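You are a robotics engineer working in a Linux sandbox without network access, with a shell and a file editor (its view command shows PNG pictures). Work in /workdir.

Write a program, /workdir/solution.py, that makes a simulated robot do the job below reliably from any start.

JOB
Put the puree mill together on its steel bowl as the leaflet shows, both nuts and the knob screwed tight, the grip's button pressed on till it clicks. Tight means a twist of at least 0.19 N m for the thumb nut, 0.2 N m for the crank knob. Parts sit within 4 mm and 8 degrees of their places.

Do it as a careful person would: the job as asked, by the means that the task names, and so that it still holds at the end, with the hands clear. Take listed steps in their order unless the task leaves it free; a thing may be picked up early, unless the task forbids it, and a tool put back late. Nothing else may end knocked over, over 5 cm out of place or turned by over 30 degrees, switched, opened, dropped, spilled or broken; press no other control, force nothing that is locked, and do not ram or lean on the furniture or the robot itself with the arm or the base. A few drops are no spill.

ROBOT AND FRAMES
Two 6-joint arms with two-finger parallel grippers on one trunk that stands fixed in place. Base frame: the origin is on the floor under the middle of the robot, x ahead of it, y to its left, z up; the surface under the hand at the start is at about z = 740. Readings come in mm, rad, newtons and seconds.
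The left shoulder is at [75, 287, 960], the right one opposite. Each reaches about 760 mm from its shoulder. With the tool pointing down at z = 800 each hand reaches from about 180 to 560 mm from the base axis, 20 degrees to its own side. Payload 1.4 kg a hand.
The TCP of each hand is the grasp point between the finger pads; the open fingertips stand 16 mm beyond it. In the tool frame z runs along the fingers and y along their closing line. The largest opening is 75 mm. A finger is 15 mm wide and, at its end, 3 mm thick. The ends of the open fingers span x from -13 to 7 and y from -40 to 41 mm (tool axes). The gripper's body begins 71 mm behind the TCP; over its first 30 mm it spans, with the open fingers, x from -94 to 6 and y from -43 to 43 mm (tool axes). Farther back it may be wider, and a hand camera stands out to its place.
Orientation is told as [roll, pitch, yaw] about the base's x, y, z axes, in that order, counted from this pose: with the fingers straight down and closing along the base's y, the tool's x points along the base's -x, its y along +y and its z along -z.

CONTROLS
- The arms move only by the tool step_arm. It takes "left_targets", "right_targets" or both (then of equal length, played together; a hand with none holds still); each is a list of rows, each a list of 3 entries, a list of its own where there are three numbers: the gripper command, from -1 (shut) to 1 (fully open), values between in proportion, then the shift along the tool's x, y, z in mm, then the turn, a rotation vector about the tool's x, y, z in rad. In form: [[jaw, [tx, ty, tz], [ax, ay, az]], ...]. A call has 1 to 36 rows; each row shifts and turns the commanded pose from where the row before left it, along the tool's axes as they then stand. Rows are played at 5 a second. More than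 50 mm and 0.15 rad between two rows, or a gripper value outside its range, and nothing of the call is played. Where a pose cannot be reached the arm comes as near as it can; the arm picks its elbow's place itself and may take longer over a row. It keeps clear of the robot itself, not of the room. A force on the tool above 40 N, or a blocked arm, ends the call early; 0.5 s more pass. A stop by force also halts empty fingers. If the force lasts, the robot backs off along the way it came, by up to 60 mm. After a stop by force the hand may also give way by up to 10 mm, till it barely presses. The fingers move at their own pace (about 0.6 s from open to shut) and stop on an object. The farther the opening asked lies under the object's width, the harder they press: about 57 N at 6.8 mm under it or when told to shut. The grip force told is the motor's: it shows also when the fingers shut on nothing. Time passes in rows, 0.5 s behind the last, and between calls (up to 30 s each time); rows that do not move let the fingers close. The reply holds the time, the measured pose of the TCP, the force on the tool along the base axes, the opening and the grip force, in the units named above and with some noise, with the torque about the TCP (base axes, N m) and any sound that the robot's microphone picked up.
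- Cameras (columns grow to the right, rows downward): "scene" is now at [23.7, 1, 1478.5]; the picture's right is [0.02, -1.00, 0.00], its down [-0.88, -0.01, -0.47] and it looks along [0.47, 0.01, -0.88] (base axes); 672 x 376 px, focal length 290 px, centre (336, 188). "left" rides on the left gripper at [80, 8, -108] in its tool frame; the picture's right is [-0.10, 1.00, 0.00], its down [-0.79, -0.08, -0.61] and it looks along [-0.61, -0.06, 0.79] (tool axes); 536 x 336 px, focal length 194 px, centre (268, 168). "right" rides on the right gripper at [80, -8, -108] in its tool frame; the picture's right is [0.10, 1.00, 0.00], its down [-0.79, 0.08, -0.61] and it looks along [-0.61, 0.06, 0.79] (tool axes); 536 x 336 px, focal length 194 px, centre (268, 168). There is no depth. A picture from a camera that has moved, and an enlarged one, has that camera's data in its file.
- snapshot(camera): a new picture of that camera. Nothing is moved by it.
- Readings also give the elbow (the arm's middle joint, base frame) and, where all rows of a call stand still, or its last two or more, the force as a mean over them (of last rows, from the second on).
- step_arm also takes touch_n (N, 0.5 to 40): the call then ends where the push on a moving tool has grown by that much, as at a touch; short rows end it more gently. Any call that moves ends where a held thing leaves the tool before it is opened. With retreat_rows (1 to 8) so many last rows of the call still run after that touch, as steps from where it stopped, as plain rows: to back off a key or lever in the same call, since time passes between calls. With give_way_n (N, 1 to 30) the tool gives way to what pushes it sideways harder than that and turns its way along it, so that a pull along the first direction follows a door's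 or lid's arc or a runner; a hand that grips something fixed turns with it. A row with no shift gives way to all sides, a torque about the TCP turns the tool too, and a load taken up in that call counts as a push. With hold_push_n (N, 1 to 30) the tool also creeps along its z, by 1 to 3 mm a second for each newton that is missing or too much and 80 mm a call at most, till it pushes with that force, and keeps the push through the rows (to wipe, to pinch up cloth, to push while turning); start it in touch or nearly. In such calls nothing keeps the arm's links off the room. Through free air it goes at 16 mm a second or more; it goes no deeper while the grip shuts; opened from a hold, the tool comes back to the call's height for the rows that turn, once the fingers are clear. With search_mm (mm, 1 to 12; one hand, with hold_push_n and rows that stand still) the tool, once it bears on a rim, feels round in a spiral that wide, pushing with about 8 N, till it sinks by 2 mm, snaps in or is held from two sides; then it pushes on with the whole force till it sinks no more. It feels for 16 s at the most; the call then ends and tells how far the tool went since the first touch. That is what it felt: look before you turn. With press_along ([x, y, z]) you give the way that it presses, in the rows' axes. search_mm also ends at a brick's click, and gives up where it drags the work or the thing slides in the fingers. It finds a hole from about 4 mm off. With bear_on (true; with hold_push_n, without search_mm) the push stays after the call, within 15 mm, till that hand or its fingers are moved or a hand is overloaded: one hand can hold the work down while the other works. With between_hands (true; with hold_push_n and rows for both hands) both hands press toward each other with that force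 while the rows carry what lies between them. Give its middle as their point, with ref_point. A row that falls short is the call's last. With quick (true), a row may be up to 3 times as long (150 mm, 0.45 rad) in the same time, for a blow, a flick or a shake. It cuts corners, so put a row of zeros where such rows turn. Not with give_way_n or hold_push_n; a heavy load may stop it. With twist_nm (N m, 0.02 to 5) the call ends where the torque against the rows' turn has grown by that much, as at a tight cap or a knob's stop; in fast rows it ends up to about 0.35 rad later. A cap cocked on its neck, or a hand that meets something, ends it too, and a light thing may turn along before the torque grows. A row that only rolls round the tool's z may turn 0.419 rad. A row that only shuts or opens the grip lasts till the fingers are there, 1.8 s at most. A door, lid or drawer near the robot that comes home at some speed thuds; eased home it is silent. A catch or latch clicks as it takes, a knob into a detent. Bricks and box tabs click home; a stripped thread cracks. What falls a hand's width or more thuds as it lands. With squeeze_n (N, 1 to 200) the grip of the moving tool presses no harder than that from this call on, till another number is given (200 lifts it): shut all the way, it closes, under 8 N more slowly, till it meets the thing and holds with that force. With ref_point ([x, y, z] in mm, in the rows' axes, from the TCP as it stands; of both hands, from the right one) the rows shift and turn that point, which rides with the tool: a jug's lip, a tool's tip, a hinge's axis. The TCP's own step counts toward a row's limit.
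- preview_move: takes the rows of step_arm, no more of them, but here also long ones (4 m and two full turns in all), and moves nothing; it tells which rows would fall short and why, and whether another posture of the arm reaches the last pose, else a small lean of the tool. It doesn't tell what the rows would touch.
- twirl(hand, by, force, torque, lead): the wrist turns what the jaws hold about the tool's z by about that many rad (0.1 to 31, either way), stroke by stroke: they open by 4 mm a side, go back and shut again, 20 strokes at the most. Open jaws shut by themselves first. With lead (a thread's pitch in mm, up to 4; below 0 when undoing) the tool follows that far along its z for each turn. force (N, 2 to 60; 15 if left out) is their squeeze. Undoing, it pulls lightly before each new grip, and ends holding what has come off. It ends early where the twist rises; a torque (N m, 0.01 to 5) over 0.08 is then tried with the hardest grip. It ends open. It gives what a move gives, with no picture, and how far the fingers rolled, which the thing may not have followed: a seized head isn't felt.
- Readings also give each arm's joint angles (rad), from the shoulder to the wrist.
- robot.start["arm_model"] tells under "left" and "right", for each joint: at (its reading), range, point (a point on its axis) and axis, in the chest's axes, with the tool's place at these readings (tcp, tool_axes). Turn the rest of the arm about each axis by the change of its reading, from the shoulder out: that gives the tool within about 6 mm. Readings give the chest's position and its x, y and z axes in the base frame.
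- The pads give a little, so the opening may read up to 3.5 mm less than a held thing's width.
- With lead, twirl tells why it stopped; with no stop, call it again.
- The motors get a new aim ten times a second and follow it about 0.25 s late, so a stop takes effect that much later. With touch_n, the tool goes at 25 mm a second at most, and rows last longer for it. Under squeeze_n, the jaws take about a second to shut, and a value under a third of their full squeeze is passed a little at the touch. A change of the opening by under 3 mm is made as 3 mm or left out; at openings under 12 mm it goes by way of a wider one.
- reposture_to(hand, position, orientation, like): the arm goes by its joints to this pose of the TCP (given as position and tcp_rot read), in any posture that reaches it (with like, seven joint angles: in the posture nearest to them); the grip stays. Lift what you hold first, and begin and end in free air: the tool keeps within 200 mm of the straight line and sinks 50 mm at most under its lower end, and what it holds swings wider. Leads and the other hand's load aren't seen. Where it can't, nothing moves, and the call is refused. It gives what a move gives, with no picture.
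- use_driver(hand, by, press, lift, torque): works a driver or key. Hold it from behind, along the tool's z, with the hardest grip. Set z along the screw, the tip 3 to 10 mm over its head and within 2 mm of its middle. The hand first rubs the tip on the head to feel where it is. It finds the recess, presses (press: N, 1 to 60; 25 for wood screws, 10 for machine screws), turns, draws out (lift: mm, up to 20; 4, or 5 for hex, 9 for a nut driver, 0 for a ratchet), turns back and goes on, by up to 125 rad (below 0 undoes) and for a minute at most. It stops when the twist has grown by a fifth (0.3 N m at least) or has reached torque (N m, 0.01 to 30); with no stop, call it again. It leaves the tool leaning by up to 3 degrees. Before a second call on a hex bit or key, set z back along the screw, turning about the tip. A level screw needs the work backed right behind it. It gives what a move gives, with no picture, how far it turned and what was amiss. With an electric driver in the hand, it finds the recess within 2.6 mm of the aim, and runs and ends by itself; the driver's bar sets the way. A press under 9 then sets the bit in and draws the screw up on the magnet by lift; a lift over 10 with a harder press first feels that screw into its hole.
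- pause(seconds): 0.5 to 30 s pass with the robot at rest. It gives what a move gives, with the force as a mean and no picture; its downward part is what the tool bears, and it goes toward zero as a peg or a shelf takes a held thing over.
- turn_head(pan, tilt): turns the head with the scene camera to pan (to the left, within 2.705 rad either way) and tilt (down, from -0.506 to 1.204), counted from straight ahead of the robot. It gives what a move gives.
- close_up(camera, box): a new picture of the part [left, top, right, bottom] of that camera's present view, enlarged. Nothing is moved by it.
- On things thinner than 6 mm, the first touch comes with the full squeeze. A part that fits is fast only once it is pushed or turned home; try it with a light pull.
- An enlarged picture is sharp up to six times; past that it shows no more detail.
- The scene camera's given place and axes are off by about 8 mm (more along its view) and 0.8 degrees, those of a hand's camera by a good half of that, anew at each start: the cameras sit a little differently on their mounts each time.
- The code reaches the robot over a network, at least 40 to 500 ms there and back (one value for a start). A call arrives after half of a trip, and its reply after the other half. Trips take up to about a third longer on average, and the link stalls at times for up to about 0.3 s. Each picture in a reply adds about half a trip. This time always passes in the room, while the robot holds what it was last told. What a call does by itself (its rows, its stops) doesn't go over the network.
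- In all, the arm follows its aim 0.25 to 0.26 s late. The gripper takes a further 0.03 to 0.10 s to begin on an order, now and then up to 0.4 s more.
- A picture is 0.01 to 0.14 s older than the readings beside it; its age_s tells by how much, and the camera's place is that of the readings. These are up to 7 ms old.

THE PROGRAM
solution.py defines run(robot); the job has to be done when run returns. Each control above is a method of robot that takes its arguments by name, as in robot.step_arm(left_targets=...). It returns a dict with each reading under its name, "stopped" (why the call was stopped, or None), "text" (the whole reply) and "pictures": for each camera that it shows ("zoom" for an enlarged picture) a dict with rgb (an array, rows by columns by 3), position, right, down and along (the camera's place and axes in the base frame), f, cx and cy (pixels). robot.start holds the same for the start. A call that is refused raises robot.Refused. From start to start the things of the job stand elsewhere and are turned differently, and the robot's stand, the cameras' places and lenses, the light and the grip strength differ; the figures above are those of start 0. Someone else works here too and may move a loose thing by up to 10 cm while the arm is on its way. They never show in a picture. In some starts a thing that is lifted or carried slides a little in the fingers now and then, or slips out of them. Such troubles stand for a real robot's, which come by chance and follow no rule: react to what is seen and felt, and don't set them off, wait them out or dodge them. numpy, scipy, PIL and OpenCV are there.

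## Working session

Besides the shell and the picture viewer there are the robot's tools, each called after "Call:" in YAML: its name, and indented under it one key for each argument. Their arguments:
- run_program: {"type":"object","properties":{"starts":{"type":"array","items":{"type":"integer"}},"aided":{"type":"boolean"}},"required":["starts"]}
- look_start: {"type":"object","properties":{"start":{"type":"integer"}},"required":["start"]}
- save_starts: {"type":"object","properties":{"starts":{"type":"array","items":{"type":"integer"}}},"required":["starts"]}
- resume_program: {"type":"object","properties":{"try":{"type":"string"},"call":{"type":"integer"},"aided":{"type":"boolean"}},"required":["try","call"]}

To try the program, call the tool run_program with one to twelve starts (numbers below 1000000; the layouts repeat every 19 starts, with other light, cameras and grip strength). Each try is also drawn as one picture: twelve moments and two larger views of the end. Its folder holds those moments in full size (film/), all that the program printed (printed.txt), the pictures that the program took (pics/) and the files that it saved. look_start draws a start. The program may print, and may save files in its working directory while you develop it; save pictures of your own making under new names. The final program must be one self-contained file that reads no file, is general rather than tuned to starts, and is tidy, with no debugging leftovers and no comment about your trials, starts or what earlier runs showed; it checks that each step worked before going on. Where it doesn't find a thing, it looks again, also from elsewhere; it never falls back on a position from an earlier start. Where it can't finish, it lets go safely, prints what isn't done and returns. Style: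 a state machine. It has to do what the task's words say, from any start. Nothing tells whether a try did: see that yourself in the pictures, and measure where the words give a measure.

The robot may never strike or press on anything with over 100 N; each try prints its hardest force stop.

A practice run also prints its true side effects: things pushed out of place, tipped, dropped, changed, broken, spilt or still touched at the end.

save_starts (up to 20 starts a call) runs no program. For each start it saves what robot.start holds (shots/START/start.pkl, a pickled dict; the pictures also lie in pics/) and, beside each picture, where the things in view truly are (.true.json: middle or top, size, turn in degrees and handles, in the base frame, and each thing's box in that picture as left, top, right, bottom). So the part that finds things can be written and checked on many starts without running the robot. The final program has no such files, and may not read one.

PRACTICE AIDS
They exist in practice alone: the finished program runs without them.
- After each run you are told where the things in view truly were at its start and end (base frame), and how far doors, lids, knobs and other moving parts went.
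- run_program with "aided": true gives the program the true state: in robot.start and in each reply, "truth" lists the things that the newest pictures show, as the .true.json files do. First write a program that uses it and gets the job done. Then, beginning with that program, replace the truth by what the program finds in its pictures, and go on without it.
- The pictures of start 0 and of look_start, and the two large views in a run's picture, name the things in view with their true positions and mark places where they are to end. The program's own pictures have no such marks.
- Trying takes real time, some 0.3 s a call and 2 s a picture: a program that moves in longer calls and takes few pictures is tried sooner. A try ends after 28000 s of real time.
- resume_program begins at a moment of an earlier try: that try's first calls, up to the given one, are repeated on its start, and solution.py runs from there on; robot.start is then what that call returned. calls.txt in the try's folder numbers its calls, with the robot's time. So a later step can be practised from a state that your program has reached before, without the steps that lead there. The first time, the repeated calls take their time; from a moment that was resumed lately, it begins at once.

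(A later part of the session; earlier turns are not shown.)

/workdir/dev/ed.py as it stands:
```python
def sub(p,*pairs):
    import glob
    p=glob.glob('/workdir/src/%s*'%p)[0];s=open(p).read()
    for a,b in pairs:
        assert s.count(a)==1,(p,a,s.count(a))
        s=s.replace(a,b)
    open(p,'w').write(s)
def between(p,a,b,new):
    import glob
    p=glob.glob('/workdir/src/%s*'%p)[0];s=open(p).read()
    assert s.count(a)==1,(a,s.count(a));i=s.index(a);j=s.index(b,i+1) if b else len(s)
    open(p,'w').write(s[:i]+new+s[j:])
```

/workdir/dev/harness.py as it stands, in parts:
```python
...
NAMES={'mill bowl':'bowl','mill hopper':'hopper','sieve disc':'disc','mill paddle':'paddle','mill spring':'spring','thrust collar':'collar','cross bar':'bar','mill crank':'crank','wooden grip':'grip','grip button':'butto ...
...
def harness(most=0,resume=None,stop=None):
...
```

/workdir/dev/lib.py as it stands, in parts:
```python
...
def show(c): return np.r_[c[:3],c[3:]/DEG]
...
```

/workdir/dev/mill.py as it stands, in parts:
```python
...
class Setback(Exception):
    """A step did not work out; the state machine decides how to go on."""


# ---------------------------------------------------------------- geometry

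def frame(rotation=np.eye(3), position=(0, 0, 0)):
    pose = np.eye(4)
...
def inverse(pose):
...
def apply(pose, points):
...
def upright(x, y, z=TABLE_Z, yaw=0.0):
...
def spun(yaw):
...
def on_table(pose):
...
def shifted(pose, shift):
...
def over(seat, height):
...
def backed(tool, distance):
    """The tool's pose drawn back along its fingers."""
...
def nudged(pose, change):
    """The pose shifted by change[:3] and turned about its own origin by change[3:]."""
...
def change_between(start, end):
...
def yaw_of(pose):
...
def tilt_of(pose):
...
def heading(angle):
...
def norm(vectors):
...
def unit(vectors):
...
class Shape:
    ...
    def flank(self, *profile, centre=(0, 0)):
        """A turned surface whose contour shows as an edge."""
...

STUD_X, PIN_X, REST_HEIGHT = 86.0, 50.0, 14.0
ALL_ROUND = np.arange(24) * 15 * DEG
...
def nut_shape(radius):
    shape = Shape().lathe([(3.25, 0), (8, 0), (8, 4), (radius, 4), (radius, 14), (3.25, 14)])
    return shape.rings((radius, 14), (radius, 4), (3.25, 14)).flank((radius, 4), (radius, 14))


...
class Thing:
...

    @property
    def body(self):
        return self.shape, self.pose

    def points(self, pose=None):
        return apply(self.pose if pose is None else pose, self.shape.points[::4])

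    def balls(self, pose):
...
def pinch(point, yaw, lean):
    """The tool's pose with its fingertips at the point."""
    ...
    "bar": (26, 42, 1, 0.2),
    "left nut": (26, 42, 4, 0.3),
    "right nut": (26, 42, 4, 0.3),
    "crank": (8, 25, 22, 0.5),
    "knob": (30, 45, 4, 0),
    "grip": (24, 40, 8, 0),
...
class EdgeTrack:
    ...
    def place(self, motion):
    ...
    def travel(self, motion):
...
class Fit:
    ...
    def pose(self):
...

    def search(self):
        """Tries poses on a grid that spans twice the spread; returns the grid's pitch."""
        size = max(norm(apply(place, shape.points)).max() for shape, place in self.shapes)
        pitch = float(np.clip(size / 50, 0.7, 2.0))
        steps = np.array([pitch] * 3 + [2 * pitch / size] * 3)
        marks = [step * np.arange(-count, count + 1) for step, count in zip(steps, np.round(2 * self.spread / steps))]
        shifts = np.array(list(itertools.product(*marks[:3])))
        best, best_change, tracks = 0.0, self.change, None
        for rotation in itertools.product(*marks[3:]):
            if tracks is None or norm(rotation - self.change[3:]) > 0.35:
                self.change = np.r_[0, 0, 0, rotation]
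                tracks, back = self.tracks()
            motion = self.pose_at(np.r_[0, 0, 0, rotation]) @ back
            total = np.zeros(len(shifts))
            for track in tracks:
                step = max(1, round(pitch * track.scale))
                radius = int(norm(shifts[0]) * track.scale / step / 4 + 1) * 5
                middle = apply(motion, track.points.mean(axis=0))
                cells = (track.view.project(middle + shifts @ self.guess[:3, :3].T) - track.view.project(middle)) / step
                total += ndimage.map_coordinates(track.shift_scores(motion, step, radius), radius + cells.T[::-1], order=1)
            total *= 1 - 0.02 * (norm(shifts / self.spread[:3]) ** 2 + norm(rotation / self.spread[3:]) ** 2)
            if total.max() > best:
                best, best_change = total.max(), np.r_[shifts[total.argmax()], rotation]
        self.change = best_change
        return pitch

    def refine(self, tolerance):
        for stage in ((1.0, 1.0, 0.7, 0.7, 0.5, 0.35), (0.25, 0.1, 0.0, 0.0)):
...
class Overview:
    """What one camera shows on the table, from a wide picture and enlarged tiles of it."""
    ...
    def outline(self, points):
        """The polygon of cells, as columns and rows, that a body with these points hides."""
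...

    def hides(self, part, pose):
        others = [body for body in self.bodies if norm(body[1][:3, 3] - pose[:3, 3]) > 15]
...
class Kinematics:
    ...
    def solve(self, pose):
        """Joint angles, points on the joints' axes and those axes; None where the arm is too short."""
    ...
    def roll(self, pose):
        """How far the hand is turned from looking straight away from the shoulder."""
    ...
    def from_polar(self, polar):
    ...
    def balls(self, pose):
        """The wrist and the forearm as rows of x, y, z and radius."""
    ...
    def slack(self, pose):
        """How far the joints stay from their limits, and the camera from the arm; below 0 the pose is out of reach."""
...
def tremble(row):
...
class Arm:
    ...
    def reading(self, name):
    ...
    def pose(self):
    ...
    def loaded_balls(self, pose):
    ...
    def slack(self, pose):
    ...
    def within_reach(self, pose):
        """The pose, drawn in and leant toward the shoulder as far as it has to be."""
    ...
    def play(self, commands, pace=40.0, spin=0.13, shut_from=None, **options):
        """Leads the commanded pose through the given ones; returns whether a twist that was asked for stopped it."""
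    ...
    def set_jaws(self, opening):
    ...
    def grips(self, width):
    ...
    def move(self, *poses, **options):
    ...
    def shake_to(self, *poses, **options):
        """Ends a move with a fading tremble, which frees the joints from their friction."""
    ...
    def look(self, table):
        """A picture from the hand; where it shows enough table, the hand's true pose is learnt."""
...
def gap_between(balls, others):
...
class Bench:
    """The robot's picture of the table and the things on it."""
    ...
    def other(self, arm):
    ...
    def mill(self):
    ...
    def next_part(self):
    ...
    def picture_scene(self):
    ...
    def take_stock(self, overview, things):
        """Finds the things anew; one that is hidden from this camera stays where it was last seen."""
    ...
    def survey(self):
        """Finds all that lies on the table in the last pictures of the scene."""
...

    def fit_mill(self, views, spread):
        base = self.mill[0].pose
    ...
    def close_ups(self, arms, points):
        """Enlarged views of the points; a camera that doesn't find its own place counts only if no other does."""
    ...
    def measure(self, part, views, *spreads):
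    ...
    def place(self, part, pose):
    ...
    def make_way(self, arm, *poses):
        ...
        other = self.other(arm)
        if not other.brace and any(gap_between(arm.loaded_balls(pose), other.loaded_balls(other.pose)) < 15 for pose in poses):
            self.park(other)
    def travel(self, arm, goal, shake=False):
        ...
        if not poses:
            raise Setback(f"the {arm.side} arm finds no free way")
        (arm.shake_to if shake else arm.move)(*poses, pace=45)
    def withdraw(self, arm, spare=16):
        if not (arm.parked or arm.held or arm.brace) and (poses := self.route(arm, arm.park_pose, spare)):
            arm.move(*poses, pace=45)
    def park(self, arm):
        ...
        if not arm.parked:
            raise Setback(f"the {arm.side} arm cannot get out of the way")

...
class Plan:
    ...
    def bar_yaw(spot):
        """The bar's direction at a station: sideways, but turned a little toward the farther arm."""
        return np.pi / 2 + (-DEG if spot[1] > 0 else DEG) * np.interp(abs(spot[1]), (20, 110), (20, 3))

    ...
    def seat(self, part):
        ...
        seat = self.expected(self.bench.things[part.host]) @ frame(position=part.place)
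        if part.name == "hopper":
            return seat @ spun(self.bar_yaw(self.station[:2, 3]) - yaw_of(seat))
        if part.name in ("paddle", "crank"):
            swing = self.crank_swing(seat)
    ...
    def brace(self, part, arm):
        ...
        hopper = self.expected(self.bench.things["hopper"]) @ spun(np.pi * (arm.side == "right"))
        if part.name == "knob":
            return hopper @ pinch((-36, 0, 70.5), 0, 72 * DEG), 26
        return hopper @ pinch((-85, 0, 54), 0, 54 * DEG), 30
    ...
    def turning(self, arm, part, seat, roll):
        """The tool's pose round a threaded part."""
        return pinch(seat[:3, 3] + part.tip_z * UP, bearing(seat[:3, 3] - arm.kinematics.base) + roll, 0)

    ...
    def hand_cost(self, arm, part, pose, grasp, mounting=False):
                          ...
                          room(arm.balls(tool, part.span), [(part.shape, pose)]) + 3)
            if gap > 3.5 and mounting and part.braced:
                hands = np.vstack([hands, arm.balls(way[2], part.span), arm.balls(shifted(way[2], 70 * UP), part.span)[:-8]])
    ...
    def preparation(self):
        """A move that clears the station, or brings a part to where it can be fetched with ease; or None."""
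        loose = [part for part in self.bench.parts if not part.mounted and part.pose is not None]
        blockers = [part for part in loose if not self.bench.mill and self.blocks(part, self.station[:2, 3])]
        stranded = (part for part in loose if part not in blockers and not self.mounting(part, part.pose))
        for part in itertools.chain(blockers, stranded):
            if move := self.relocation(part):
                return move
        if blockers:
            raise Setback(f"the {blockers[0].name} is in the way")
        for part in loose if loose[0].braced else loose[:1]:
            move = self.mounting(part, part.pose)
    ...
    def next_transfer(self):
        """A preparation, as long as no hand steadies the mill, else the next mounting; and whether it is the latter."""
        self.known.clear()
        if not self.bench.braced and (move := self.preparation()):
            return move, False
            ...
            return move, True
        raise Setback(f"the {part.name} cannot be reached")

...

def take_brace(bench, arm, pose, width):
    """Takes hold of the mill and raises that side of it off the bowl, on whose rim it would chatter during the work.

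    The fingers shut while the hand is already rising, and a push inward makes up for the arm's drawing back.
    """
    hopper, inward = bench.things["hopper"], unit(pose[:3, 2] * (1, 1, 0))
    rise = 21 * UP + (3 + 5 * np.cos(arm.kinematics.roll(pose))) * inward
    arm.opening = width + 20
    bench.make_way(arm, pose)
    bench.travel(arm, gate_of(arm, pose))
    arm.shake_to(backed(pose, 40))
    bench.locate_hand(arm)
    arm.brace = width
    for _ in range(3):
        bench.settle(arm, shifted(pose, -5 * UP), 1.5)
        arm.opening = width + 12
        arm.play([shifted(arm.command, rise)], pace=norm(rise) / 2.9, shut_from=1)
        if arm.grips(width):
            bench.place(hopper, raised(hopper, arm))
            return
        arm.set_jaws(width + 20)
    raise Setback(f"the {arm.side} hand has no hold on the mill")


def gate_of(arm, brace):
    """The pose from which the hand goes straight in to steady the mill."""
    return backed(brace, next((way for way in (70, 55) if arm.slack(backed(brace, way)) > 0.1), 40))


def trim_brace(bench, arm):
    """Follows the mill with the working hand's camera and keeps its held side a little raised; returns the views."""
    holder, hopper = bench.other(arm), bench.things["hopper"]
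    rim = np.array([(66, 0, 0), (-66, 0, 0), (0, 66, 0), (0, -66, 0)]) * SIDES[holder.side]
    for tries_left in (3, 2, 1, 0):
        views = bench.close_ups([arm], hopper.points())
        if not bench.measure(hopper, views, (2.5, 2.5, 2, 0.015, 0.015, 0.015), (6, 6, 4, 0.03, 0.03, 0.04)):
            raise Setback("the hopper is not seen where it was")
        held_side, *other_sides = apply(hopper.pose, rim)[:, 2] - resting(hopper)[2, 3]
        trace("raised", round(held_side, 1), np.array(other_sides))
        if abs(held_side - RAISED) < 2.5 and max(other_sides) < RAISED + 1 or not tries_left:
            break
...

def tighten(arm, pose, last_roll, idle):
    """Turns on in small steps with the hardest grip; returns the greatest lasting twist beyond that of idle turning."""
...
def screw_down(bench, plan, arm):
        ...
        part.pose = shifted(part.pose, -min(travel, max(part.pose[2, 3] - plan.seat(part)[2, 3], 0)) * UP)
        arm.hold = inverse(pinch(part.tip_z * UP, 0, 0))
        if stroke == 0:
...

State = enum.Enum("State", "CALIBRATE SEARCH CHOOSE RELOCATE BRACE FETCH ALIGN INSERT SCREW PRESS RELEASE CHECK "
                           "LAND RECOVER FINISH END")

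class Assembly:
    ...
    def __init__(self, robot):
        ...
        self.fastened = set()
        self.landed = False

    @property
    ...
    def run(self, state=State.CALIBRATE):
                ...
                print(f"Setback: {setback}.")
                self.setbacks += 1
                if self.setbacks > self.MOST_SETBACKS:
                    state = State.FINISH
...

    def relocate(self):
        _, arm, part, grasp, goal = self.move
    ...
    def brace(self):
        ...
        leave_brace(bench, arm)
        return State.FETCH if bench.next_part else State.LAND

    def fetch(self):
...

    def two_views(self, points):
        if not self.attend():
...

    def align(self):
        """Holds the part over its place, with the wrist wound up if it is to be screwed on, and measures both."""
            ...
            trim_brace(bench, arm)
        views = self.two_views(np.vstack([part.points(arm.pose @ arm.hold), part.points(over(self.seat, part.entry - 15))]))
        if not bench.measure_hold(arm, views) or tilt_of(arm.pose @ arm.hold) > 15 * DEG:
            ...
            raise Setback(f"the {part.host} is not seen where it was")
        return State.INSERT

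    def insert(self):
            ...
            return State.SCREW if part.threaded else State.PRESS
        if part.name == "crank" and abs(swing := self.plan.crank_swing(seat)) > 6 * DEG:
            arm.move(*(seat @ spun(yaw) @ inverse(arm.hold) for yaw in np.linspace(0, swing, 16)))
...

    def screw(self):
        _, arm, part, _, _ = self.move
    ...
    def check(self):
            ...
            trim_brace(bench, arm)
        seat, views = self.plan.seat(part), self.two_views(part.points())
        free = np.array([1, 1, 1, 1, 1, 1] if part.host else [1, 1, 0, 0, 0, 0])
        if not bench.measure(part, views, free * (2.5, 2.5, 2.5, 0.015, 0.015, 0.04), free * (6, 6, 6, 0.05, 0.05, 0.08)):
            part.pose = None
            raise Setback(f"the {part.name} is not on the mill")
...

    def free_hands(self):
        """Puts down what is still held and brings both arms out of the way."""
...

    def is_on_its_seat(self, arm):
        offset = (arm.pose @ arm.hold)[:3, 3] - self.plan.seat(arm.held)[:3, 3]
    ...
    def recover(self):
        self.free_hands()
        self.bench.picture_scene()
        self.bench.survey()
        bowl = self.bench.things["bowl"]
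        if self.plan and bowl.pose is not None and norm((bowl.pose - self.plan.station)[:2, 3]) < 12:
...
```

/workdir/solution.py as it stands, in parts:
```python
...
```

```bash
cd /workdir/dev; cat > /tmp/sl.py <<'E'
import sys;sys.path.insert(0,'/workdir/dev')
from mock import *
A=make(25);b=A.bench;P=Plan.__new__(Plan);P.bench=b;P.known={}
def parts(k,pose):
    s=k.solve(pose)
    if s is None: return -1,'short'
    angles,(_,sh,el,kn,_,_),_=s
    cam,up=apply(pose,CAMERA_AT)-sh,(el-sh)/k.lengths[0]
    v=[*(angles-k.limits[:,0]),*(k.limits[:,1]-angles),(k.lengths[:2].sum()-norm(kn-sh)-6)/60,(norm(cam-max(cam@up,0)*up)-64)/80]
    i=int(np.argmin(v));return v[i],(['-%d'%j for j in range(6)]+['+%d'%j for j in range(6)]+['st','ca'])[i]
for x in (300,320,340,370):
  for y in (-110,-80,-50,-20):
    o=[]
    for dy in (-6,0,6):
        P.station=upright(x,y);h=b.things['hopper'];h.mounted=False;h.pose=P.seat(h)@spun(dy*DEG);h.mounted=True
        for nm,arm in (('disc',b.arms[0]),('disc',b.arms[1]),('knob',b.arms[1])):
            br,_=P.brace(b.things[nm],arm);k=b.other(arm).kinematics
            o.append('%.2f/%.2f%s'%(parts(k,br)[0],*parts(k,backed(br,40))))
        o.append('|')
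    print(x,y,round(Plan.bar_yaw((x,y))/DEG),*o)
E
python3 /tmp/sl.py; cd ..; for f in runs/05[01]*/trace.txt; do echo $f $(grep "measure hopper True" $f | sed -E 's/.*\] +\[ ?([0-9]+)\.[0-9]* +(-?[0-9]+)[^]]*\] (-?[0-9]+).*/\1,\2,\3/' | awk '{a[NR]=$0}END{for(i=2;i<=NR;i+=int(NR/7)+1)printf "%s ",a[i]; print a[NR]}'); done | cut -c6-
```

```text
300 -110 93 0.46/0.22-5 0.79/0.77-4 0.67/0.60-4 | 0.29/0.09-5 0.69/0.66+2 0.60/0.51+2 | 0.14/-0.03-5 0.61/0.57+2 0.53/0.42+2 |
300 -80 99 0.50/0.28-5 0.63/0.62+2 0.52/0.45+2 | 0.33/0.14-5 0.55/0.52+2 0.45/0.36+2 | 0.18/0.01-5 0.48/0.43+2 0.40/0.29+2 |
300 -50 104 0.52/0.33-5 0.49/0.48+2 0.38/0.31+2 | 0.35/0.17-5 0.42/0.39+2 0.32/0.23+2 | 0.19/0.04-5 0.36/0.32+2 0.27/0.16+2 |
300 -20 110 0.53/0.35-5 0.37/0.37+2 0.26/0.18+2 | 0.35/0.19-5 0.30/0.29+2 0.20/0.11+2 | 0.19/0.05-5 0.25/0.23+2 0.16/0.05+2 |
320 -110 93 0.47/0.25-5 0.80/0.75-4 0.65/0.57-4 | 0.30/0.11-5 0.76/0.73+2 0.66/0.58+2 | 0.15/-0.01-5 0.68/0.63+2 0.60/0.49+2 |
320 -80 99 0.49/0.29-5 0.71/0.69+2 0.59/0.52+2 | 0.32/0.15-5 0.61/0.58+2 0.52/0.43+2 | 0.17/0.02-5 0.54/0.50+2 0.46/0.35+2 |
320 -50 104 0.51/0.32-5 0.56/0.56+2 0.45/0.38+2 | 0.33/0.17-5 0.48/0.46+2 0.39/0.29+2 | 0.18/0.03-5 0.42/0.38+2 0.33/0.22+2 |
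320 -20 110 0.50/0.33-5 0.44/0.44+2 0.33/0.26+2 | 0.33/0.17-5 0.36/0.35+2 0.27/0.17+2 | 0.17/0.04-5 0.31/0.28+2 0.22/0.11+2 |
340 -110 93 0.47/0.27-5 0.78/0.73-4 0.62/0.54-4 | 0.30/0.13-5 0.84/0.81+2 0.73/0.65+2 | 0.15/0.00-5 0.75/0.70+2 0.66/0.56+2 |
340 -80 99 0.49/0.30-5 0.78/0.76-4 0.67/0.59-4 | 0.32/0.15-5 0.68/0.66+2 0.59/0.50+2 | 0.16/0.02-5 0.61/0.56+2 0.52/0.42+2 |
340 -50 104 0.49/0.31-5 0.64/0.63+2 0.53/0.46+2 | 0.32/0.16-5 0.55/0.52+2 0.46/0.36+2 | 0.16/0.03-5 0.48/0.44+2 0.40/0.29+2 |
340 -20 110 0.47/0.31-5 0.51/0.51+2 0.40/0.33+2 | 0.30/0.16-5 0.43/0.41+2 0.34/0.24+2 | 0.15/0.02-5 0.37/0.34+2 0.29/0.17+2 |
370 -110 93 0.48/0.30-5 0.75/0.71-4 0.58/0.51-4 | 0.31/0.15-5 0.84/0.79-4 0.70/0.62-4 | 0.16/0.02-5 0.86/0.81+2 0.77/0.67+2 |
370 -80 99 0.48/0.31-5 0.79/0.74-4 0.63/0.55-4 | 0.31/0.16-5 0.80/0.77+2 0.70/0.61+2 | 0.16/0.02-5 0.71/0.67+2 0.63/0.52+2 |
370 -50 104 0.47/0.31-5 0.76/0.75+2 0.64/0.58+2 | 0.30/0.16-5 0.66/0.63+2 0.56/0.48+2 | 0.14/0.02-5 0.58/0.54+2 0.50/0.39+2 |
370 -20 110 0.44/0.30-5 0.63/0.62+2 0.51/0.45+2 | 0.27/0.14-5 0.54/0.51+2 0.44/0.35+2 | 0.12/0.01-5 0.47/0.43+2 0.39/0.28+2 |
050_start102/trace.txt 331,18,70 332,21,68 329,19,66 329,23,66 327,19,67 327,19,69 335,22,66 336,22,66
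050_start105/trace.txt 317,-4,110 312,3,112 311,-2,113 308,1,112 307,3,115 306,2,116 306,2,115 305,1,115
050_start109/trace.txt 337,19,70 338,22,70 335,17,69 332,14,68 332,16,66 330,13,65 331,13,65 331,14,63
050_start110/trace.txt 337,-76,98 337,-76,98 336,-75,99 336,-77,99 336,-74,99
050_start111/trace.txt 339,-2,110 336,1,116 338,-2,114 334,3,116 333,2,116 333,1,117 331,2,117 331,1,117
050_start112/trace.txt 322,-7,66 320,-5,69 317,-11,67 315,-13,67 311,-18,65 311,-15,66 311,-15,64 310,-16,64
050_start113/trace.txt 346,-32,108 346,-34,112 345,-38,113 345,-41,112 343,-36,113 341,-41,113 340,-40,111 340,-41,110
050_start114/trace.txt 306,25,72 306,27,71 302,20,69 302,23,69 301,19,68 300,20,68 302,20,67 302,22,66
051_start102/trace.txt 452,194,96
051_start110/trace.txt 332,-79,98 330,-79,100 328,-86,101 328,-87,102 323,-82,103 319,-79,104 319,-79,104 319,-81,103
051_start112/trace.txt 329,4,70 328,6,70 325,1,70 322,-0,70 320,-3,68 306,-23,66 301,-30,65
051_start113/trace.txt 345,-31,108 345,-35,109 344,-35,107 339,-27,109 339,-29,111 335,-25,113 335,-29,113 335,-28,112
```

```bash
cd /workdir; cp -r src dev/src_051; cd dev; python3 - <<'E'
from ed import *
sub('10',('''    """A step did not work out; the state machine decides how to go on."""
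''','''    """A step did not work out; the state machine decides how to go on."""


class Impasse(Setback):
    """A setback after which the mill has to be let go, to free both hands and the view."""
'''))
sub('35',('"left nut": (26, 42, 4, 0.3)','"left nut": (26, 42, 2, 0.3)'),('"right nut": (26, 42, 4, 0.3)','"right nut": (26, 42, 2, 0.3)'),('"knob": (30, 45, 4, 0)','"knob": (30, 45, 2, 0)'),
 ('STUD_X, PIN_X, REST_HEIGHT = 86.0, 50.0, 14.0','STUD_X, PIN_X, KNURL_Z, REST_HEIGHT = 86.0, 50.0, 4.0, 14.0'),
 ('(8, 0), (8, 4), (radius, 4), (radius, 14)','(8, 0), (8, KNURL_Z), (radius, KNURL_Z), (radius, 14)'),
 ('(radius, 14), (radius, 4), (3.25, 14)).flank((radius, 4), (radius, 14))','(radius, 14), (radius, KNURL_Z), (3.25, 14)).flank((radius, KNURL_Z), (radius, 14))'))
sub('45',('''    def hides(self''','''    def overlook(self, balls):
        for *centre, radius in balls:
            cv2.fillConvexPoly(self.unexplained, self.outline(centre + radius * np.array([heading(yaw) for yaw in ALL_ROUND])), 0)

    def hides(self'''))
sub('60',('''    def fit_mill(self''','''    def look_for_missing(self, overview):
        for arm in self.arms:
            if arm.brace and overview.wide is self.scene:
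                overview.overlook(arm.balls(arm.pose, arm.brace))
        self.take_stock(overview, self.missing)

    def fit_mill(self'''),
('''    @property
    def braced(self):''','''    @property
    def missing(self):
        return [part for part in self.parts if part.pose is None]

    @property
    def braced(self):'''),
('''        if not other.brace and any(gap_between(arm.loaded_balls(pose), other.loaded_balls(other.pose)) < 15 for pose in poses):''',
 '''        if other.idle and any(gap_between(arm.loaded_balls(pose), other.loaded_balls(other.pose)) < 15 for pose in poses):'''),
('raise Setback(f"the {arm.side} arm finds no free way")','raise Impasse(f"the {arm.side} arm finds no free way")'),
('if not (arm.parked or arm.held or arm.brace) and (poses','if arm.idle and not arm.parked and (poses'),
('raise Setback(f"the {arm.side} arm cannot get','raise Impasse(f"the {arm.side} arm cannot get'))
sub('50',('''    @property
    def parked(self):''','''    @property
    def idle(self):
        return not (self.held or self.brace)

    @property
    def parked(self):'''))
sub('70',('(20, 110), (20, 3))','(20, 110), (16, -1))'),
('pinch(seat[:3, 3] + part.tip_z * UP, bearing','pinch(seat[:3, 3] + KNURL_Z * UP, bearing'),
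('''        if part.name == "knob":
            return hopper''','''        if part.name == "knob" and arm in self.fitters(part):
            return hopper'''),
('if gap > 3.5 and mounting and part.braced:','if gap > 3.5 and (self.bench.braced or mounting and (part.braced or not on_table(pose))):'),
('''        """A move that clears the station, or brings a part to where it can be fetched with ease; or None."""
        loose = [part for part in self.bench.parts if not part.mounted and part.pose is not None]
''','''        """A move that clears the station, or brings a part to where it can be fetched with ease; or None.

        While both hands are free, all loose parts are seen to; later only the next one.
        """
        loose = [part for part in self.bench.parts if not part.mounted and part.pose is not None]
        loose = loose[:1] if self.bench.braced else loose
'''),
('''        """A preparation, as long as no hand steadies the mill, else the next mounting; and whether it is the latter."""''','''        """A preparation, or else the next mounting; and whether it is the latter."""'''),
('if not self.bench.braced and (move := self.preparation()):','if move := self.preparation():'),
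('for part in loose if loose[0].braced else loose[:1]:','for part in loose if loose[0].host else loose[:1]:'),
('raise Setback(f"the {part.name} cannot be reached")','raise Impasse(f"the {part.name} cannot be reached")'))

between('80','def take_brace','def tighten','''def take_brace(bench, arm, pose, width):
    """Takes hold of the mill and raises that side of it off the bowl, on whose rim it would chatter during the work.

    The fingers shut while the hand is already rising, and a push inward makes up for the arm's drawing back.
    """
    hopper, inward = bench.things["hopper"], unit(pose[:3, 2] * (1, 1, 0))
    rise = (21 + carrying(pose, hopper, resting(hopper))[2]) * UP + (3 + 5 * np.cos(arm.kinematics.roll(pose))) * inward
    arm.opening = width + 20
    bench.make_way(arm, pose)
    bench.travel(arm, gate_of(arm, pose))
    arm.shake_to(gate_of(arm, pose, [40]))
    bench.locate_hand(arm)
    arm.brace = width
    for _ in range(3):
        bench.settle(arm, shifted(pose, -5 * UP), 1.5)
        arm.opening = width + 12
        arm.play([shifted(arm.command, rise)], pace=norm(rise) / 2.9, shut_from=1)
        if arm.grips(width):
            bench.place(hopper, raised(hopper, arm))
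            return
        arm.set_jaws(width + 20)
    raise Impasse(f"the {arm.side} hand has no hold on the mill")


def gate_of(arm, brace, ways=(70, 55, 40)):
    """The pose from which the hand goes in to steady the mill; it is turned a little where the wrist demands that."""
    gates = (nudged(backed(brace, way), np.r_[0, 0, 0, swing * UP]) for swing in (0, 0.1, -0.1, 0.2, -0.2) for way in ways)
    return next((gate for gate in gates if arm.slack(gate) > 0.08), backed(brace, 25))


def trim_brace(bench, arm):
    """Follows the mill with the working hand's camera and keeps its held side a little raised; returns the views."""
    holder, hopper = bench.other(arm), bench.things["hopper"]
    rim = np.array([(66, 0, 0), (-66, 0, 0), (0, 66, 0), (0, -66, 0)]) * SIDES[holder.side]
    for tries_left in (3, 2, 1, 0):
        views = bench.close_ups([arm], hopper.points())
        if not bench.measure(hopper, views, (2.5, 2.5, 2, 0.015, 0.015, 0.015), (6, 6, 4, 0.03, 0.03, 0.04)):
            raise Impasse("the hopper is not seen where it was")
        held_side, *other_sides = apply(hopper.pose, rim)[:, 2] - resting(hopper)[2, 3]
        trace("raised", round(held_side, 1), np.array(other_sides))
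        if abs(held_side - RAISED) < 2.5 and max(other_sides) < RAISED + 1 or not tries_left:
            break
        command = nudged(holder.command, carrying(holder.pose, hopper, raised(hopper, holder)))
        holder.play([shifted(command, (2 - row / 4) * tremble(row)) for row in range(9)])
    if not holder.grips(holder.brace) or not RAISED - 4.5 < held_side < RAISED + 7:
        raise Impasse("the mill does not follow the hand that holds it")
    return views


def leave_brace(bench, arm):
    """Lets go of the mill; the last hand to do so first lowers it onto the bowl."""
    if arm.brace:
        hopper, width, arm.brace, arm.load = bench.things["hopper"], arm.brace, None, 0.0
        if not bench.braced:
            if arm.grips(width):
                arm.play([shifted(nudged(arm.command, carrying(arm.pose, hopper, resting(hopper))), -10 * UP)], pace=6)
            bench.place(hopper, resting(hopper))
        arm.set_jaws(width + 20)
        arm.move(arm.within_reach(gate_of(arm, arm.pose)), pace=12)


''')
sub('80',('''def take_brace(''','''def carrying(tool, part, goal):
    """The change of the tool's pose that brings a part which it grips to the goal."""
    return change_between(tool, goal @ inverse(part.pose) @ tool)


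def take_brace('''),('inverse(pinch(part.tip_z * UP, 0, 0))','inverse(pinch(KNURL_Z * UP, 0, 0))'))

sub('90',('''"CALIBRATE SEARCH CHOOSE RELOCATE BRACE FETCH ALIGN INSERT SCREW PRESS RELEASE CHECK "
                           "LAND RECOVER FINISH END")''','''"CALIBRATE SEARCH CHOOSE BRACE RELOCATE FETCH ALIGN INSERT HAND_OVER SCREW PRESS RELEASE "
                           "CHECK LAND RECOVER FINISH END")'''),
('''        self.landed = False
''','''        self.mounting = self.impasse = self.landed = False
'''),
('''                self.setbacks += 1
''','''                self.setbacks, self.impasse = self.setbacks + 1, isinstance(setback, Impasse)
'''),
('''        if part.name == "crank" and abs(swing''','''        if part.name == "hopper":
            return State.HAND_OVER
        if part.name == "crank" and abs(swing'''),
('''    def screw(self):''','''    def hand_over(self):
        """The other hand takes the hopper by a lug before its rim is let go, so that it doesn't drop onto the bowl."""
        bench, (_, arm, hopper, _, _) = self.bench, self.move
        hopper.pose, hopper.mounted = arm.pose @ arm.hold @ spun(-self.spin), True
        arm.held, arm.brace = None, hopper.width
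        take_brace(bench, bench.other(arm), *self.plan.brace(hopper, arm))
        leave_brace(bench, arm)
        trim_brace(bench, arm)
        print("The hopper is in place.")
        return State.CHOOSE

    def screw(self):'''),
('''        seat, views = self.plan.seat(part), self.two_views(part.points())
        free = np.array([1, 1, 1, 1, 1, 1] if part.host else [1, 1, 0, 0, 0, 0])
        if not bench.measure(part, views, free * (2.5, 2.5, 2.5, 0.015, 0.015, 0.04), free * (6, 6, 6, 0.05, 0.05, 0.08)):
''','''        seat, free = self.plan.seat(part), np.array([1, 1, 1, 1, 1, 1] if part.host else [1, 1, 0, 0, 0, 0])
        spreads = free * [(2.5, 2.5, 2.5, 0.015, 0.015, 0.04), (6, 6, 6, 0.05, 0.05, 0.08)]
        if not any(bench.measure(part, bench.close_ups(eyes, part.points()), *spreads) for eyes in (self.eyes(), [bench.other(arm)])):
'''),
('''        return State.FETCH if bench.next_part else State.LAND
''','''        if bench.next_part is None:
            return State.LAND
        return State.FETCH if self.mounting else State.RELOCATE
'''))
between('90','    def search(self)','    def relocate(self)','''    def search(self):
        """Looks with the free hands' cameras for parts that the scene camera doesn't show."""
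        bench = self.bench
        for arm, azimuth in itertools.product(bench.arms, (15, -20, -50)):
            if bench.missing and arm.idle:
                polar = (400, azimuth * DEG * SIDES[arm.side], 990, -0.4 * SIDES[arm.side], 0, -15 * DEG, 0)
                bench.travel(arm, arm.within_reach(arm.kinematics.from_polar(polar)))
                view = arm.look(bench.table)
                bench.look_for_missing(Overview(view, [view]))
        if bench.next_part in bench.missing:
            raise Impasse(f"the {bench.next_part.name} is nowhere to be seen")
        return State.CHOOSE

    def choose(self):
        bench = self.bench
        if bench.next_part is None:
            return State.LAND if bench.braced else State.BRACE
        if bench.next_part in bench.missing:
            raise Setback(f"the {bench.next_part.name} has not been found yet")
        self.plan = self.plan or Plan(bench)
        self.move, self.mounting = self.plan.next_transfer()
        if not self.mounting:
            return State.BRACE if bench.braced else State.RELOCATE
        self.spin, self.inserts = yaw_of(self.move.goal) - yaw_of(self.plan.seat(self.move.part)), 0
        return State.BRACE if self.move.part.braced else State.FETCH

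''')
between('90','    def two_views','    def align','''    def eyes(self):
        """The hands whose cameras measure the work.  One that steadies the mill is so near that it only helps with the spring."""
        _, arm, part, _, _ = self.move
        if not self.attend():
            raise Setback("the idle hand has no place to watch from")
        return [arm] if part.braced and part.name != "spring" else [arm, self.bench.other(arm)]

    def measure_host(self, views):
        """Measures what the part goes on.  The hopper is followed anyway, and keeps the shaft near its middle."""
        part = self.move.part
        if part.host == "hopper" or part.threaded:
            return
        if part.host == "bowl":
            spreads = [(reach, reach, 0, 0, 0, 0) for reach in (2, 7)]
        else:
            swings = (0.02, 0.2, 1.6) if "crank" in (part.name, part.host) else (0.02, 0.2)
            views, spreads = views[:1], [(1.5 * (part.host != "crank"), 1.5, 0, 0, 0, swing) for swing in swings]
        if not self.bench.measure(self.bench.things[part.host], views, *spreads) and part.name not in ("paddle", "spring", "collar"):
            raise Setback(f"the {part.host} is not seen where it was")

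''')
between('90','        views = self.two_views(np.vstack','        return State.INSERT','''        points = np.vstack([part.points(arm.pose @ arm.hold), part.points(over(self.seat, part.entry - 15))])
        views = bench.close_ups(self.eyes(), points)
        if not bench.measure_hold(arm, views) or tilt_of(arm.pose @ arm.hold) > 15 * DEG:
            raise Setback(f"the {part.name} does not lie well in the fingers")
        self.measure_host(views)
''')
between('90','    def free_hands','    def is_on_its_seat','''    def free_hands(self, keep_brace):
        """Puts down what is still held and brings the arms out of the way, but for one that is to go on steadying the mill."""
        bench = self.bench
        for arm in bench.arms:
            if arm.held and arm.reading("gripper_width") < 2:
                arm.held.pose, arm.held, arm.load = None, None, 0.0
            if arm.held and self.is_on_its_seat(arm):
                let_go(arm, arm.held.clear_rise)
            if arm.brace and not arm.grips(arm.brace):
                leave_brace(bench, arm)
        for arm in () if keep_brace else bench.arms:
            leave_brace(bench, arm)
        for arm in bench.arms:
            if arm.held:
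                self.put_aside(arm)
        for arm in sorted(bench.arms, key=lambda one: -abs(one.pose[1, 3])):
            if arm.idle:
                bench.park(arm)

''')
sub('90',('''        self.free_hands()
        self.bench.picture_scene()
        self.bench.survey()
''','''        self.free_hands(keep_brace=not self.impasse)
        self.bench.picture_scene()
        if self.bench.braced:
            self.bench.look_for_missing(Overview(self.bench.scene, self.bench.tiles))
            return State.SEARCH
        self.bench.survey()
'''),('''            self.free_hands()
''','''            self.free_hands(keep_brace=False)
'''))
E
cat mocks.sh; grep -h "check spring\|measure spring\|hold spring" ../runs/051*/trace.txt | sed -E 's/ +/ /g' | cut -c1-150; GAP=1 python3 mock.py 32 25
```

```text
cd /workdir/dev; export GAP=1; python3 mock.py 20 21 22 23 24 25 26 27 28 29 > a.txt 2>&1 & python3 mock.py 30 31 32 33 34 35 36 37 38 > b.txt 2>&1; wait; cat a.txt b.txt | sed -E 's/ [LR]:[a-z]+>[-0-9,]+( |$)/. /g; s/ [LR]:[a-z]+>[-0-9,]+( |$)/. /g; s/ cpu[0-9]+//' | tr -d "'"
49 109 measure spring True [(0.42, 292), (0.42, 292)] [-0.13 0.05 -0. -0. 0. -0. ] [274.56 -92.37 740. ] -6.0 T[274.0, -93.0] z[740.0, 755.0] yaw5.0 t
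289 606 measure spring True [(0.45, 293), (0.45, 293)] [ 0.81 -1.12 0. 0. 0. 0. ] [562.75 88.67 740. ] -9.0 T[566.0, 89.0] z[740.0, 755.0] yaw-140.0 t
304 629 hold spring True [(0.5, 374)] [ 0.35 -0.2 2.29 2.33 0.65 0.01] [330.91 -76.62 919.52] -66.4 T[334.0, -73.0] z[919.0, 935.0] yaw163.0 tilt2
324 668 measure spring True [(0.48, 153), (0.49, 139)] [ 2.06 -3.55 -1.39 1. -0.71 0.04] [332.32 -83.96 845.63] -173.3 T[336.0, -80.0] z[846.0, 862.0]
324 668 check spring [ 2.06 -3.55 -1.39] 1.2 0.0
235 538 measure spring True [(0.49, 294), (0.49, 294)] [ 0.41 -0.21 0. 0. -0. 0. ] [340.66 356.11 740. ] 0.0 T[337.0, 356.0] z[740.0, 755.0] yaw64.0 t
246 558 hold spring True [(0.46, 325)] [ 0.34 1.22 1.3 0.62 0.35 -0.02] [331. 10.34 919.02] -139.1 T[330.0, 10.0] z[917.0, 933.0] yaw-73.0 tilt2
260 584 measure spring True [(0.52, 226)] [ 0.97 -1.36 -0.95 -0.35 -0.27 0. ] [328.38 -0.96 846.21] -22.3 T[328.0, 0.0] z[847.0, 863.0] yaw-75.0 tilt1
260 584 check spring [ 0.97 -1.36 -0.95] 0.4 0.0
255 527 measure spring True [(0.41, 293), (0.41, 293)] [ 0.02 0. -0. 0. -0. 0. ] [496.68 349.25 740. ] -3.0 T[494.0, 348.0] z[740.0, 755.0] yaw66.0 ti
267 550 hold spring True [(0.52, 369)] [-0.67 0.82 1.56 -0.56 0.58 -0.04] [336.6 -23.18 921.32] -85.5 T[333.0, -23.0] z[919.0, 935.0] yaw-17.0 tilt2
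281 576 measure spring True [(0.5, 241), (0.48, 241)] [ 0.62 0.51 0.11 -1.27 0.65 -0.01] [347.57 -35.92 847.95] -160.7 T[344.0, -35.0] z[848.0, 863.0]
281 576 check spring [0.62 0.51 0.11] 1.4 -0.0
32 cpu53 t1116 [340.  10.] L:bar>410,330 R:rnut>380,-330 R:paddle>470,-375 R:spring>395,-240 L:lnut>395,270 L:knob>455,270 {'padd.r.insert/wd': 4, 'padd.r.release/let_go': 5, 'spri.r.insert/wd': 6, 'coll.r.insert/wd': 6, 'knob.l.insert/wd': -3, 'knob.l.screw/screw_down': -3, 'knob.l.screw/let_go': -1}
25 cpu62 t1170 [340. -30.] L:lnut>440,300 L:crank>395,390 R:knob>395,-285 R:grip>320,45 L:grip>440,240 L:button>350,345 R:paddle>365,-375 {'disc.r.insert/settle': 6, 'padd.r.insert/settle': 4, 'padd.r.insert/wd': 4, 'padd.r.release/let_go': 6, 'knob.r.align/wind': 5, 'knob.r.insert/settle': 1, 'knob.r.insert/wd': 1, 'knob.r.screw/screw_down': -4, 'knob.r.screw/let_go': -4, 'grip.r.brace/take_brace': 1}
```

```bash
cd /workdir/dev; cat >> harness.py <<'E'
def landings(n):
    def stop(A,st):
        if st is not State.FINISH or not A.landed: return False
        b=A.bench;arm=A.move.arm;holder=b.other(arm);hopper=b.things['hopper'];T=lambda k:A.robot.truth[k][0]
        builtins.print('DONE',*[f"{k}{t['centre'][:2]}{t['foot_top_z'][0]:.0f}t{t['tilt']}".replace('.0','').replace(' ','') for k,ts in A.robot.truth.items() if k in NAMES.values() and k!='rest' for t in ts])
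        t0,p0=T('hopper'),resting(hopper);Bench.locate_hand=lambda *a:None;mill.trace('== EXPERIMENT')
        mill.gate_of=lambda arm,brace,ways=0:backed(brace,70 if first else 10);first=True
        for i in range(n):
            t=T('hopper')
            if t['tilt']>2: builtins.print('tilted after',i);break
            b.place(hopper,shifted(p0,np.r_[np.subtract(t['centre'],t0['centre'])[:2],0])@spun((t['yaw']-t0['yaw'])*DEG))
            try: take_brace(b,holder,*A.plan.brace(A.move.part,arm));first=False;leave_brace(b,holder)
            except Setback as e: builtins.print('experiment ends',i,e);break
        return True
    return stop
E
cat > ../solution.py <<'E'
import sys; sys.path.insert(0,'/workdir/dev')
from harness import *
run=harness(most=9,stop=landings(25))
E
export GAP=1; python3 mock.py 34 22 > a.txt 2>&1 & python3 mock.py 36 > b.txt 2>&1; wait; cat a.txt b.txt
```

```text
34 cpu43 t1160 [350. -80.] R:collar>440,-315 L:bar>410,390 R:rnut>365,-270 L:button>395,300 L:crank>365,210 R:grip>320,-45 L:grip>440,300 {'disc.r.insert/settle': 6, 'spri.l.insert/wd': 6, 'knob.r.insert/settle': 4, 'knob.r.insert/wd': 4, 'knob.r.screw/screw_down': -3, 'knob.r.screw/let_go': -3, 'grip.r.brace/take_brace': 3}
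22 cpu137 t1182 [340. -40.] R:rnut>395,-300 L:grip>395,300 L:lnut>440,315 L:crank>365,390 R:knob>470,-300 R:button>320,45 L:button>395,255 R:paddle>350,-420 {'disc.r.insert/settle': 6, 'padd.r.insert/settle': 5, 'padd.r.insert/wd': 4, 'padd.r.release/let_go': 6, 'spri.r.align/travel': 4, 'spri.r.insert/settle': 4, 'spri.r.release/let_go': 2, 'coll.r.fetch/reach': -1, 'knob.r.insert/settle': 5, 'knob.r.insert/wd': 4, 'knob.r.screw/screw_down': -3, 'knob.r.screw/let_go': -2, 'grip.r.brace/take_brace': 4}
36 cpu85 t1114 [330.  10.] R:collar>395,-300 L:bar>425,525 L:rnut>305,-45 R:rnut>425,-345 L:knob>395,300(c13 l-12 r1.9,-2.1) {'padd.r.insert/wd': 4, 'padd.r.release/let_go': 5, 'spri.l.insert/wd': 3, 'spri.l.release/let_go': 6, 'coll.r.insert/wd': 6, 'knob.l.insert/wd': -3, 'knob.l.screw/screw_down': -3, 'knob.l.screw/let_go': -1}
```

Call:
run_program:
  starts: [110,112,101,117]
  aided: true

```text
start 110: the program ran to its end; ended at 2004 s after 1088 calls; force stops 0; side effects: none; picture: runs/052_start110/film.png
truly, at the start (base frame, mm): mill bowl middle [543.0, -43.0, 777.0], turned -88.0 degrees; mill hopper middle [550.0, 254.0, 782.0], turned -179.0 degrees; sieve disc middle [544.0, -222.0, 757.0], turned 175.0 degrees; mill paddle middle [462.0, -509.0, 788.0], turned -134.0 degrees; mill spring middle [566.0, 89.0, 747.0], turned -140.0 degrees; thrust collar middle [366.0, -122.0, 743.0], turned 86.0 degrees; cross bar middle [333.0, 56.0, 757.0], turned -91.0 degrees; mill crank middle [410.0, -232.0, 767.0], turned 125.0 degrees; thumb nut middle [447.0, 75.0, 747.0], turned -167.0 degrees; thumb nut middle [414.0, -11.0, 747.0], turned -99.0 degrees; crank knob middle [381.0, -331.0, 747.0], turned 72.0 degrees; grip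 button middle [421.0, -108.0, 747.0], turned 9.0 degrees; bar rest middle [333.0, 56.0, 747.0], turned -91.0 degrees
truly, at the end (base frame, mm): mill bowl middle [316.0, -112.0, 777.0], turned -100.0 degrees; mill hopper middle [315.0, -111.0, 842.0], turned 97.0 degrees; sieve disc middle [316.0, -111.0, 820.0], turned -136.0 degrees; mill paddle middle [316.0, -111.0, 854.0], turned -172.0 degrees; mill spring middle [316.0, -111.0, 851.0], turned 169.0 degrees; thrust collar middle [315.0, -111.0, 862.0], turned 64.0 degrees; cross bar middle [316.0, -111.0, 869.0], turned -84.0 degrees; mill crank middle [310.0, -88.0, 905.0], turned 103.0 degrees; wooden grip middle [305.0, -63.0, 907.0], turned -87.0 degrees; thumb nut middle [306.0, -26.0, 879.0], turned -75.0 degrees; thumb nut middle [325.0, -196.0, 879.0], turned -89.0 degrees; crank knob middle [316.0, -111.0, 897.0], turned -60.0 degrees; grip button middle [305.0, -63.0, 931.0], turned -34.0 degrees; bar rest middle [333.0, 56.0, 747.0], turned -91.0 degrees
[212 t446] Setback: the disc is not seen where it was.
[481 t944] The left nut is tightened with 0.38 N m.
[588 t1142] The right nut is tightened with 0.33 N m.
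[824 t1483] The knob is tightened with 0.33 N m.
[895 t1630] The button clicked.
DONE bowl[329,-80]740t0 hopper[328,-80]800t0 disc[328,-81]803t0 paddle[328,-81]806t0 spring[328,-81]844t0 collar[328,-81]859t0 bar[329,-80]866t0 crank[327,-57]877t0 nut[321,6]872t0 nut[336,-165]872t0 knob[329,-81]890t0 button[325,-31]924t0 grip[325,-30]889t0
end call 1088 t2004 mounted 13 cpu 153

start 112: the program ran to its end; ended at 1912 s after 809 calls; force stops 0; side effects: mill hopper is still touched; mill bridge is still touched; picture: runs/052_start112/film.png
truly, at the start (base frame, mm): mill bowl middle [439.0, 101.0, 777.0], turned -18.0 degrees; mill hopper middle [503.0, 314.0, 782.0], turned -90.0 degrees; sieve disc middle [527.0, -102.0, 757.0], turned -84.0 degrees; mill paddle middle [495.0, -275.0, 788.0], turned 150.0 degrees; mill spring middle [337.0, 356.0, 747.0], turned 64.0 degrees; thrust collar middle [349.0, -62.0, 743.0], turned -176.0 degrees; cross bar middle [238.0, 171.0, 757.0], turned -82.0 degrees; mill crank middle [291.0, -308.0, 767.0], turned -93.0 degrees; wooden grip middle [324.0, -164.0, 757.0], turned 102.0 degrees; thumb nut middle [373.0, 302.0, 747.0], turned -168.0 degrees; thumb nut middle [313.0, 428.0, 747.0], turned -158.0 degrees; crank knob middle [222.0, -174.0, 747.0], turned 34.0 degrees; grip button middle [395.0, -220.0, 747.0], turned 84.0 degrees; bar rest middle [238.0, 171.0, 747.0], turned -82.0 degrees
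truly, at the end (base frame, mm): mill bowl middle [321.0, 7.0, 777.0], turned -43.0 degrees; mill hopper middle [321.0, 10.0, 845.0], turned -105.0 degrees; sieve disc middle [321.0, 9.0, 824.0], turned -40.0 degrees; mill paddle middle [322.0, 11.0, 857.0], turned -12.0 degrees; thrust collar middle [323.0, 13.0, 865.0], turned -109.0 degrees; cross bar middle [512.0, 331.0, 764.0], turned 1.0 degrees; mill crank middle [291.0, -308.0, 767.0], turned -93.0 degrees; thumb nut middle [429.0, -345.0, 747.0], turned 41.0 degrees; thumb nut middle [313.0, 428.0, 747.0], turned -158.0 degrees; crank knob middle [379.0, 300.0, 747.0], turned -113.0 degrees; grip button middle [395.0, -220.0, 747.0], turned 84.0 degrees; bar rest middle [238.0, 171.0, 747.0], turned -82.0 degrees; leaflet middle [729.0, 97.0, 873.0], turned -90.0 degrees
[79 t214] Setback: the right nut is not seen where it was.
[444 t1070] Setback: something blocks the left hand.
[505 t1205] Setback: something blocks the left hand.
[568 t1343] Setback: something blocks the left hand.
[661 t1557] Setback: something blocks the left hand.
[792 t1873] Setback: the bar does not go on.
[797 t1887] Setback: the bar does not come down to the table.
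[801 t1895] Setback: the bar does not come down to the table.
[805 t1904] Setback: the bar does not come down to the table.
[809 t1912] Setback: the bar does not come down to the table.
end call 809 t1912 mounted 6 cpu 280

start 101: the program ran to its end; ended at 2088 s after 1161 calls; force stops 0; side effects: none; picture: runs/052_start101/film.png
truly, at the start (base frame, mm): mill bowl middle [546.0, 11.0, 777.0], turned -14.0 degrees; mill hopper middle [568.0, 311.0, 782.0], turned 98.0 degrees; sieve disc middle [576.0, -170.0, 757.0], turned 131.0 degrees; mill paddle middle [582.0, -412.0, 788.0], turned -3.0 degrees; mill spring middle [409.0, 110.0, 747.0], turned -75.0 degrees; thrust collar middle [480.0, -290.0, 743.0], turned 92.0 degrees; cross bar middle [362.0, 207.0, 757.0], turned -91.0 degrees; mill crank middle [341.0, 46.0, 767.0], turned -78.0 degrees; wooden grip middle [369.0, -349.0, 757.0], turned 87.0 degrees; thumb nut middle [387.0, -32.0, 747.0], turned 43.0 degrees; thumb nut middle [454.0, -346.0, 747.0], turned -147.0 degrees; crank knob middle [635.0, -292.0, 747.0], turned 54.0 degrees; grip button middle [456.0, -181.0, 747.0], turned 146.0 degrees; bar rest middle [362.0, 207.0, 747.0], turned -91.0 degrees
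truly, at the end (base frame, mm): mill bowl middle [329.0, -47.0, 777.0], turned 4.0 degrees; mill hopper middle [329.0, -47.0, 842.0], turned 116.0 degrees; sieve disc middle [329.0, -48.0, 820.0], turned -121.0 degrees; mill paddle middle [329.0, -48.0, 854.0], turned -161.0 degrees; mill spring middle [328.0, -48.0, 851.0], turned -122.0 degrees; thrust collar middle [328.0, -48.0, 862.0], turned 111.0 degrees; cross bar middle [330.0, -48.0, 869.0], turned -64.0 degrees; mill crank middle [319.0, -26.0, 905.0], turned 114.0 degrees; wooden grip middle [308.0, -3.0, 907.0], turned 173.0 degrees; thumb nut middle [291.0, 30.0, 879.0], turned 50.0 degrees; thumb nut middle [367.0, -125.0, 879.0], turned -3.0 degrees; crank knob middle [329.0, -48.0, 897.0], turned -95.0 degrees; grip button middle [309.0, -2.0, 931.0], turned 109.0 degrees; bar rest middle [362.0, 207.0, 747.0], turned -91.0 degrees
[564 t1063] The left nut is tightened with 0.32 N m.
[659 t1228] The right nut is tightened with 0.31 N m.
[909 t1602] The knob is tightened with 0.35 N m.
[975 t1731] The button clicked.
DONE bowl[329,-30]740t0 hopper[328,-30]800t0 disc[328,-31]803t0 paddle[328,-31]806t0 spring[328,-31]844t0 collar[328,-31]859t0 bar[329,-30]866t0 crank[324,-7]877t0 grip[319,19]889t0 nut[308,54]872t0 nut[348,-113]872t0 knob[328,-31]890t0 button[319,18]924t0
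experiment ends 24 the right arm finds no free way
end call 1161 t2088 mounted 13 cpu 333

start 117: the program ran to its end; ended at 2321 s after 1279 calls; force stops 0; side effects: none; picture: runs/052_start117/film.png
truly, at the start (base frame, mm): mill bowl middle [513.0, -78.0, 777.0], turned 92.0 degrees; mill hopper middle [600.0, 189.0, 782.0], turned -112.0 degrees; sieve disc middle [623.0, -251.0, 757.0], turned -93.0 degrees; mill paddle middle [548.0, -437.0, 788.0], turned -21.0 degrees; mill spring middle [407.0, -171.0, 747.0], turned -1.0 degrees; thrust collar middle [438.0, -390.0, 743.0], turned -74.0 degrees; cross bar middle [431.0, 134.0, 757.0], turned -101.0 degrees; mill crank middle [635.0, 15.0, 767.0], turned -71.0 degrees; wooden grip middle [401.0, -107.0, 757.0], turned 163.0 degrees; thumb nut middle [356.0, -45.0, 747.0], turned 58.0 degrees; thumb nut middle [353.0, 92.0, 747.0], turned 28.0 degrees; crank knob middle [326.0, -187.0, 747.0], turned 61.0 degrees; grip button middle [627.0, -338.0, 747.0], turned -105.0 degrees; bar rest middle [431.0, 134.0, 747.0], turned -101.0 degrees
truly, at the end (base frame, mm): mill bowl middle [335.0, -40.0, 777.0], turned 107.0 degrees; mill hopper middle [335.0, -41.0, 842.0], turned 116.0 degrees; sieve disc middle [336.0, -41.0, 820.0], turned -19.0 degrees; mill paddle middle [335.0, -41.0, 854.0], turned -161.0 degrees; mill spring middle [335.0, -42.0, 851.0], turned 19.0 degrees; thrust collar middle [335.0, -42.0, 862.0], turned -45.0 degrees; cross bar middle [335.0, -42.0, 869.0], turned -64.0 degrees; mill crank middle [326.0, -20.0, 905.0], turned 114.0 degrees; wooden grip middle [314.0, 4.0, 907.0], turned 99.0 degrees; thumb nut middle [373.0, -118.0, 879.0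], turned 153.0 degrees; thumb nut middle [296.0, 36.0, 879.0], turned 52.0 degrees; crank knob middle [335.0, -41.0, 897.0], turned -89.0 degrees; grip button middle [315.0, 4.0, 931.0], turned -116.0 degrees; bar rest middle [432.0, 134.0, 747.0], turned -101.0 degrees; leaflet middle [826.0, -111.0, 873.0], turned -90.0 degrees
[227 t563] Setback: the hopper is not seen where it was.
[554 t1186] The left nut is tightened with 0.32 N m.
[660 t1402] The right nut is tightened with 0.34 N m.
[1153 t2058] The knob is tightened with 0.32 N m.
[1197 t2155] Setback: the button is not seen where it was.
[1226 t2211] The button clicked.
DONE bowl[334,-38]740t0 hopper[333,-38]800t0 disc[333,-39]803t0 paddle[333,-39]806t0 spring[333,-40]844t0 collar[333,-40]859t0 bar[333,-39]866t0 crank[328,-16]878t0 grip[321,10]890t0 nut[355,-122]872t0 nut[312,45]872t0 knob[333,-39]890t0 button[322,10]924t0
experiment ends 5 the right arm finds no free way
end call 1279 t2321 mounted 13 cpu 234
```

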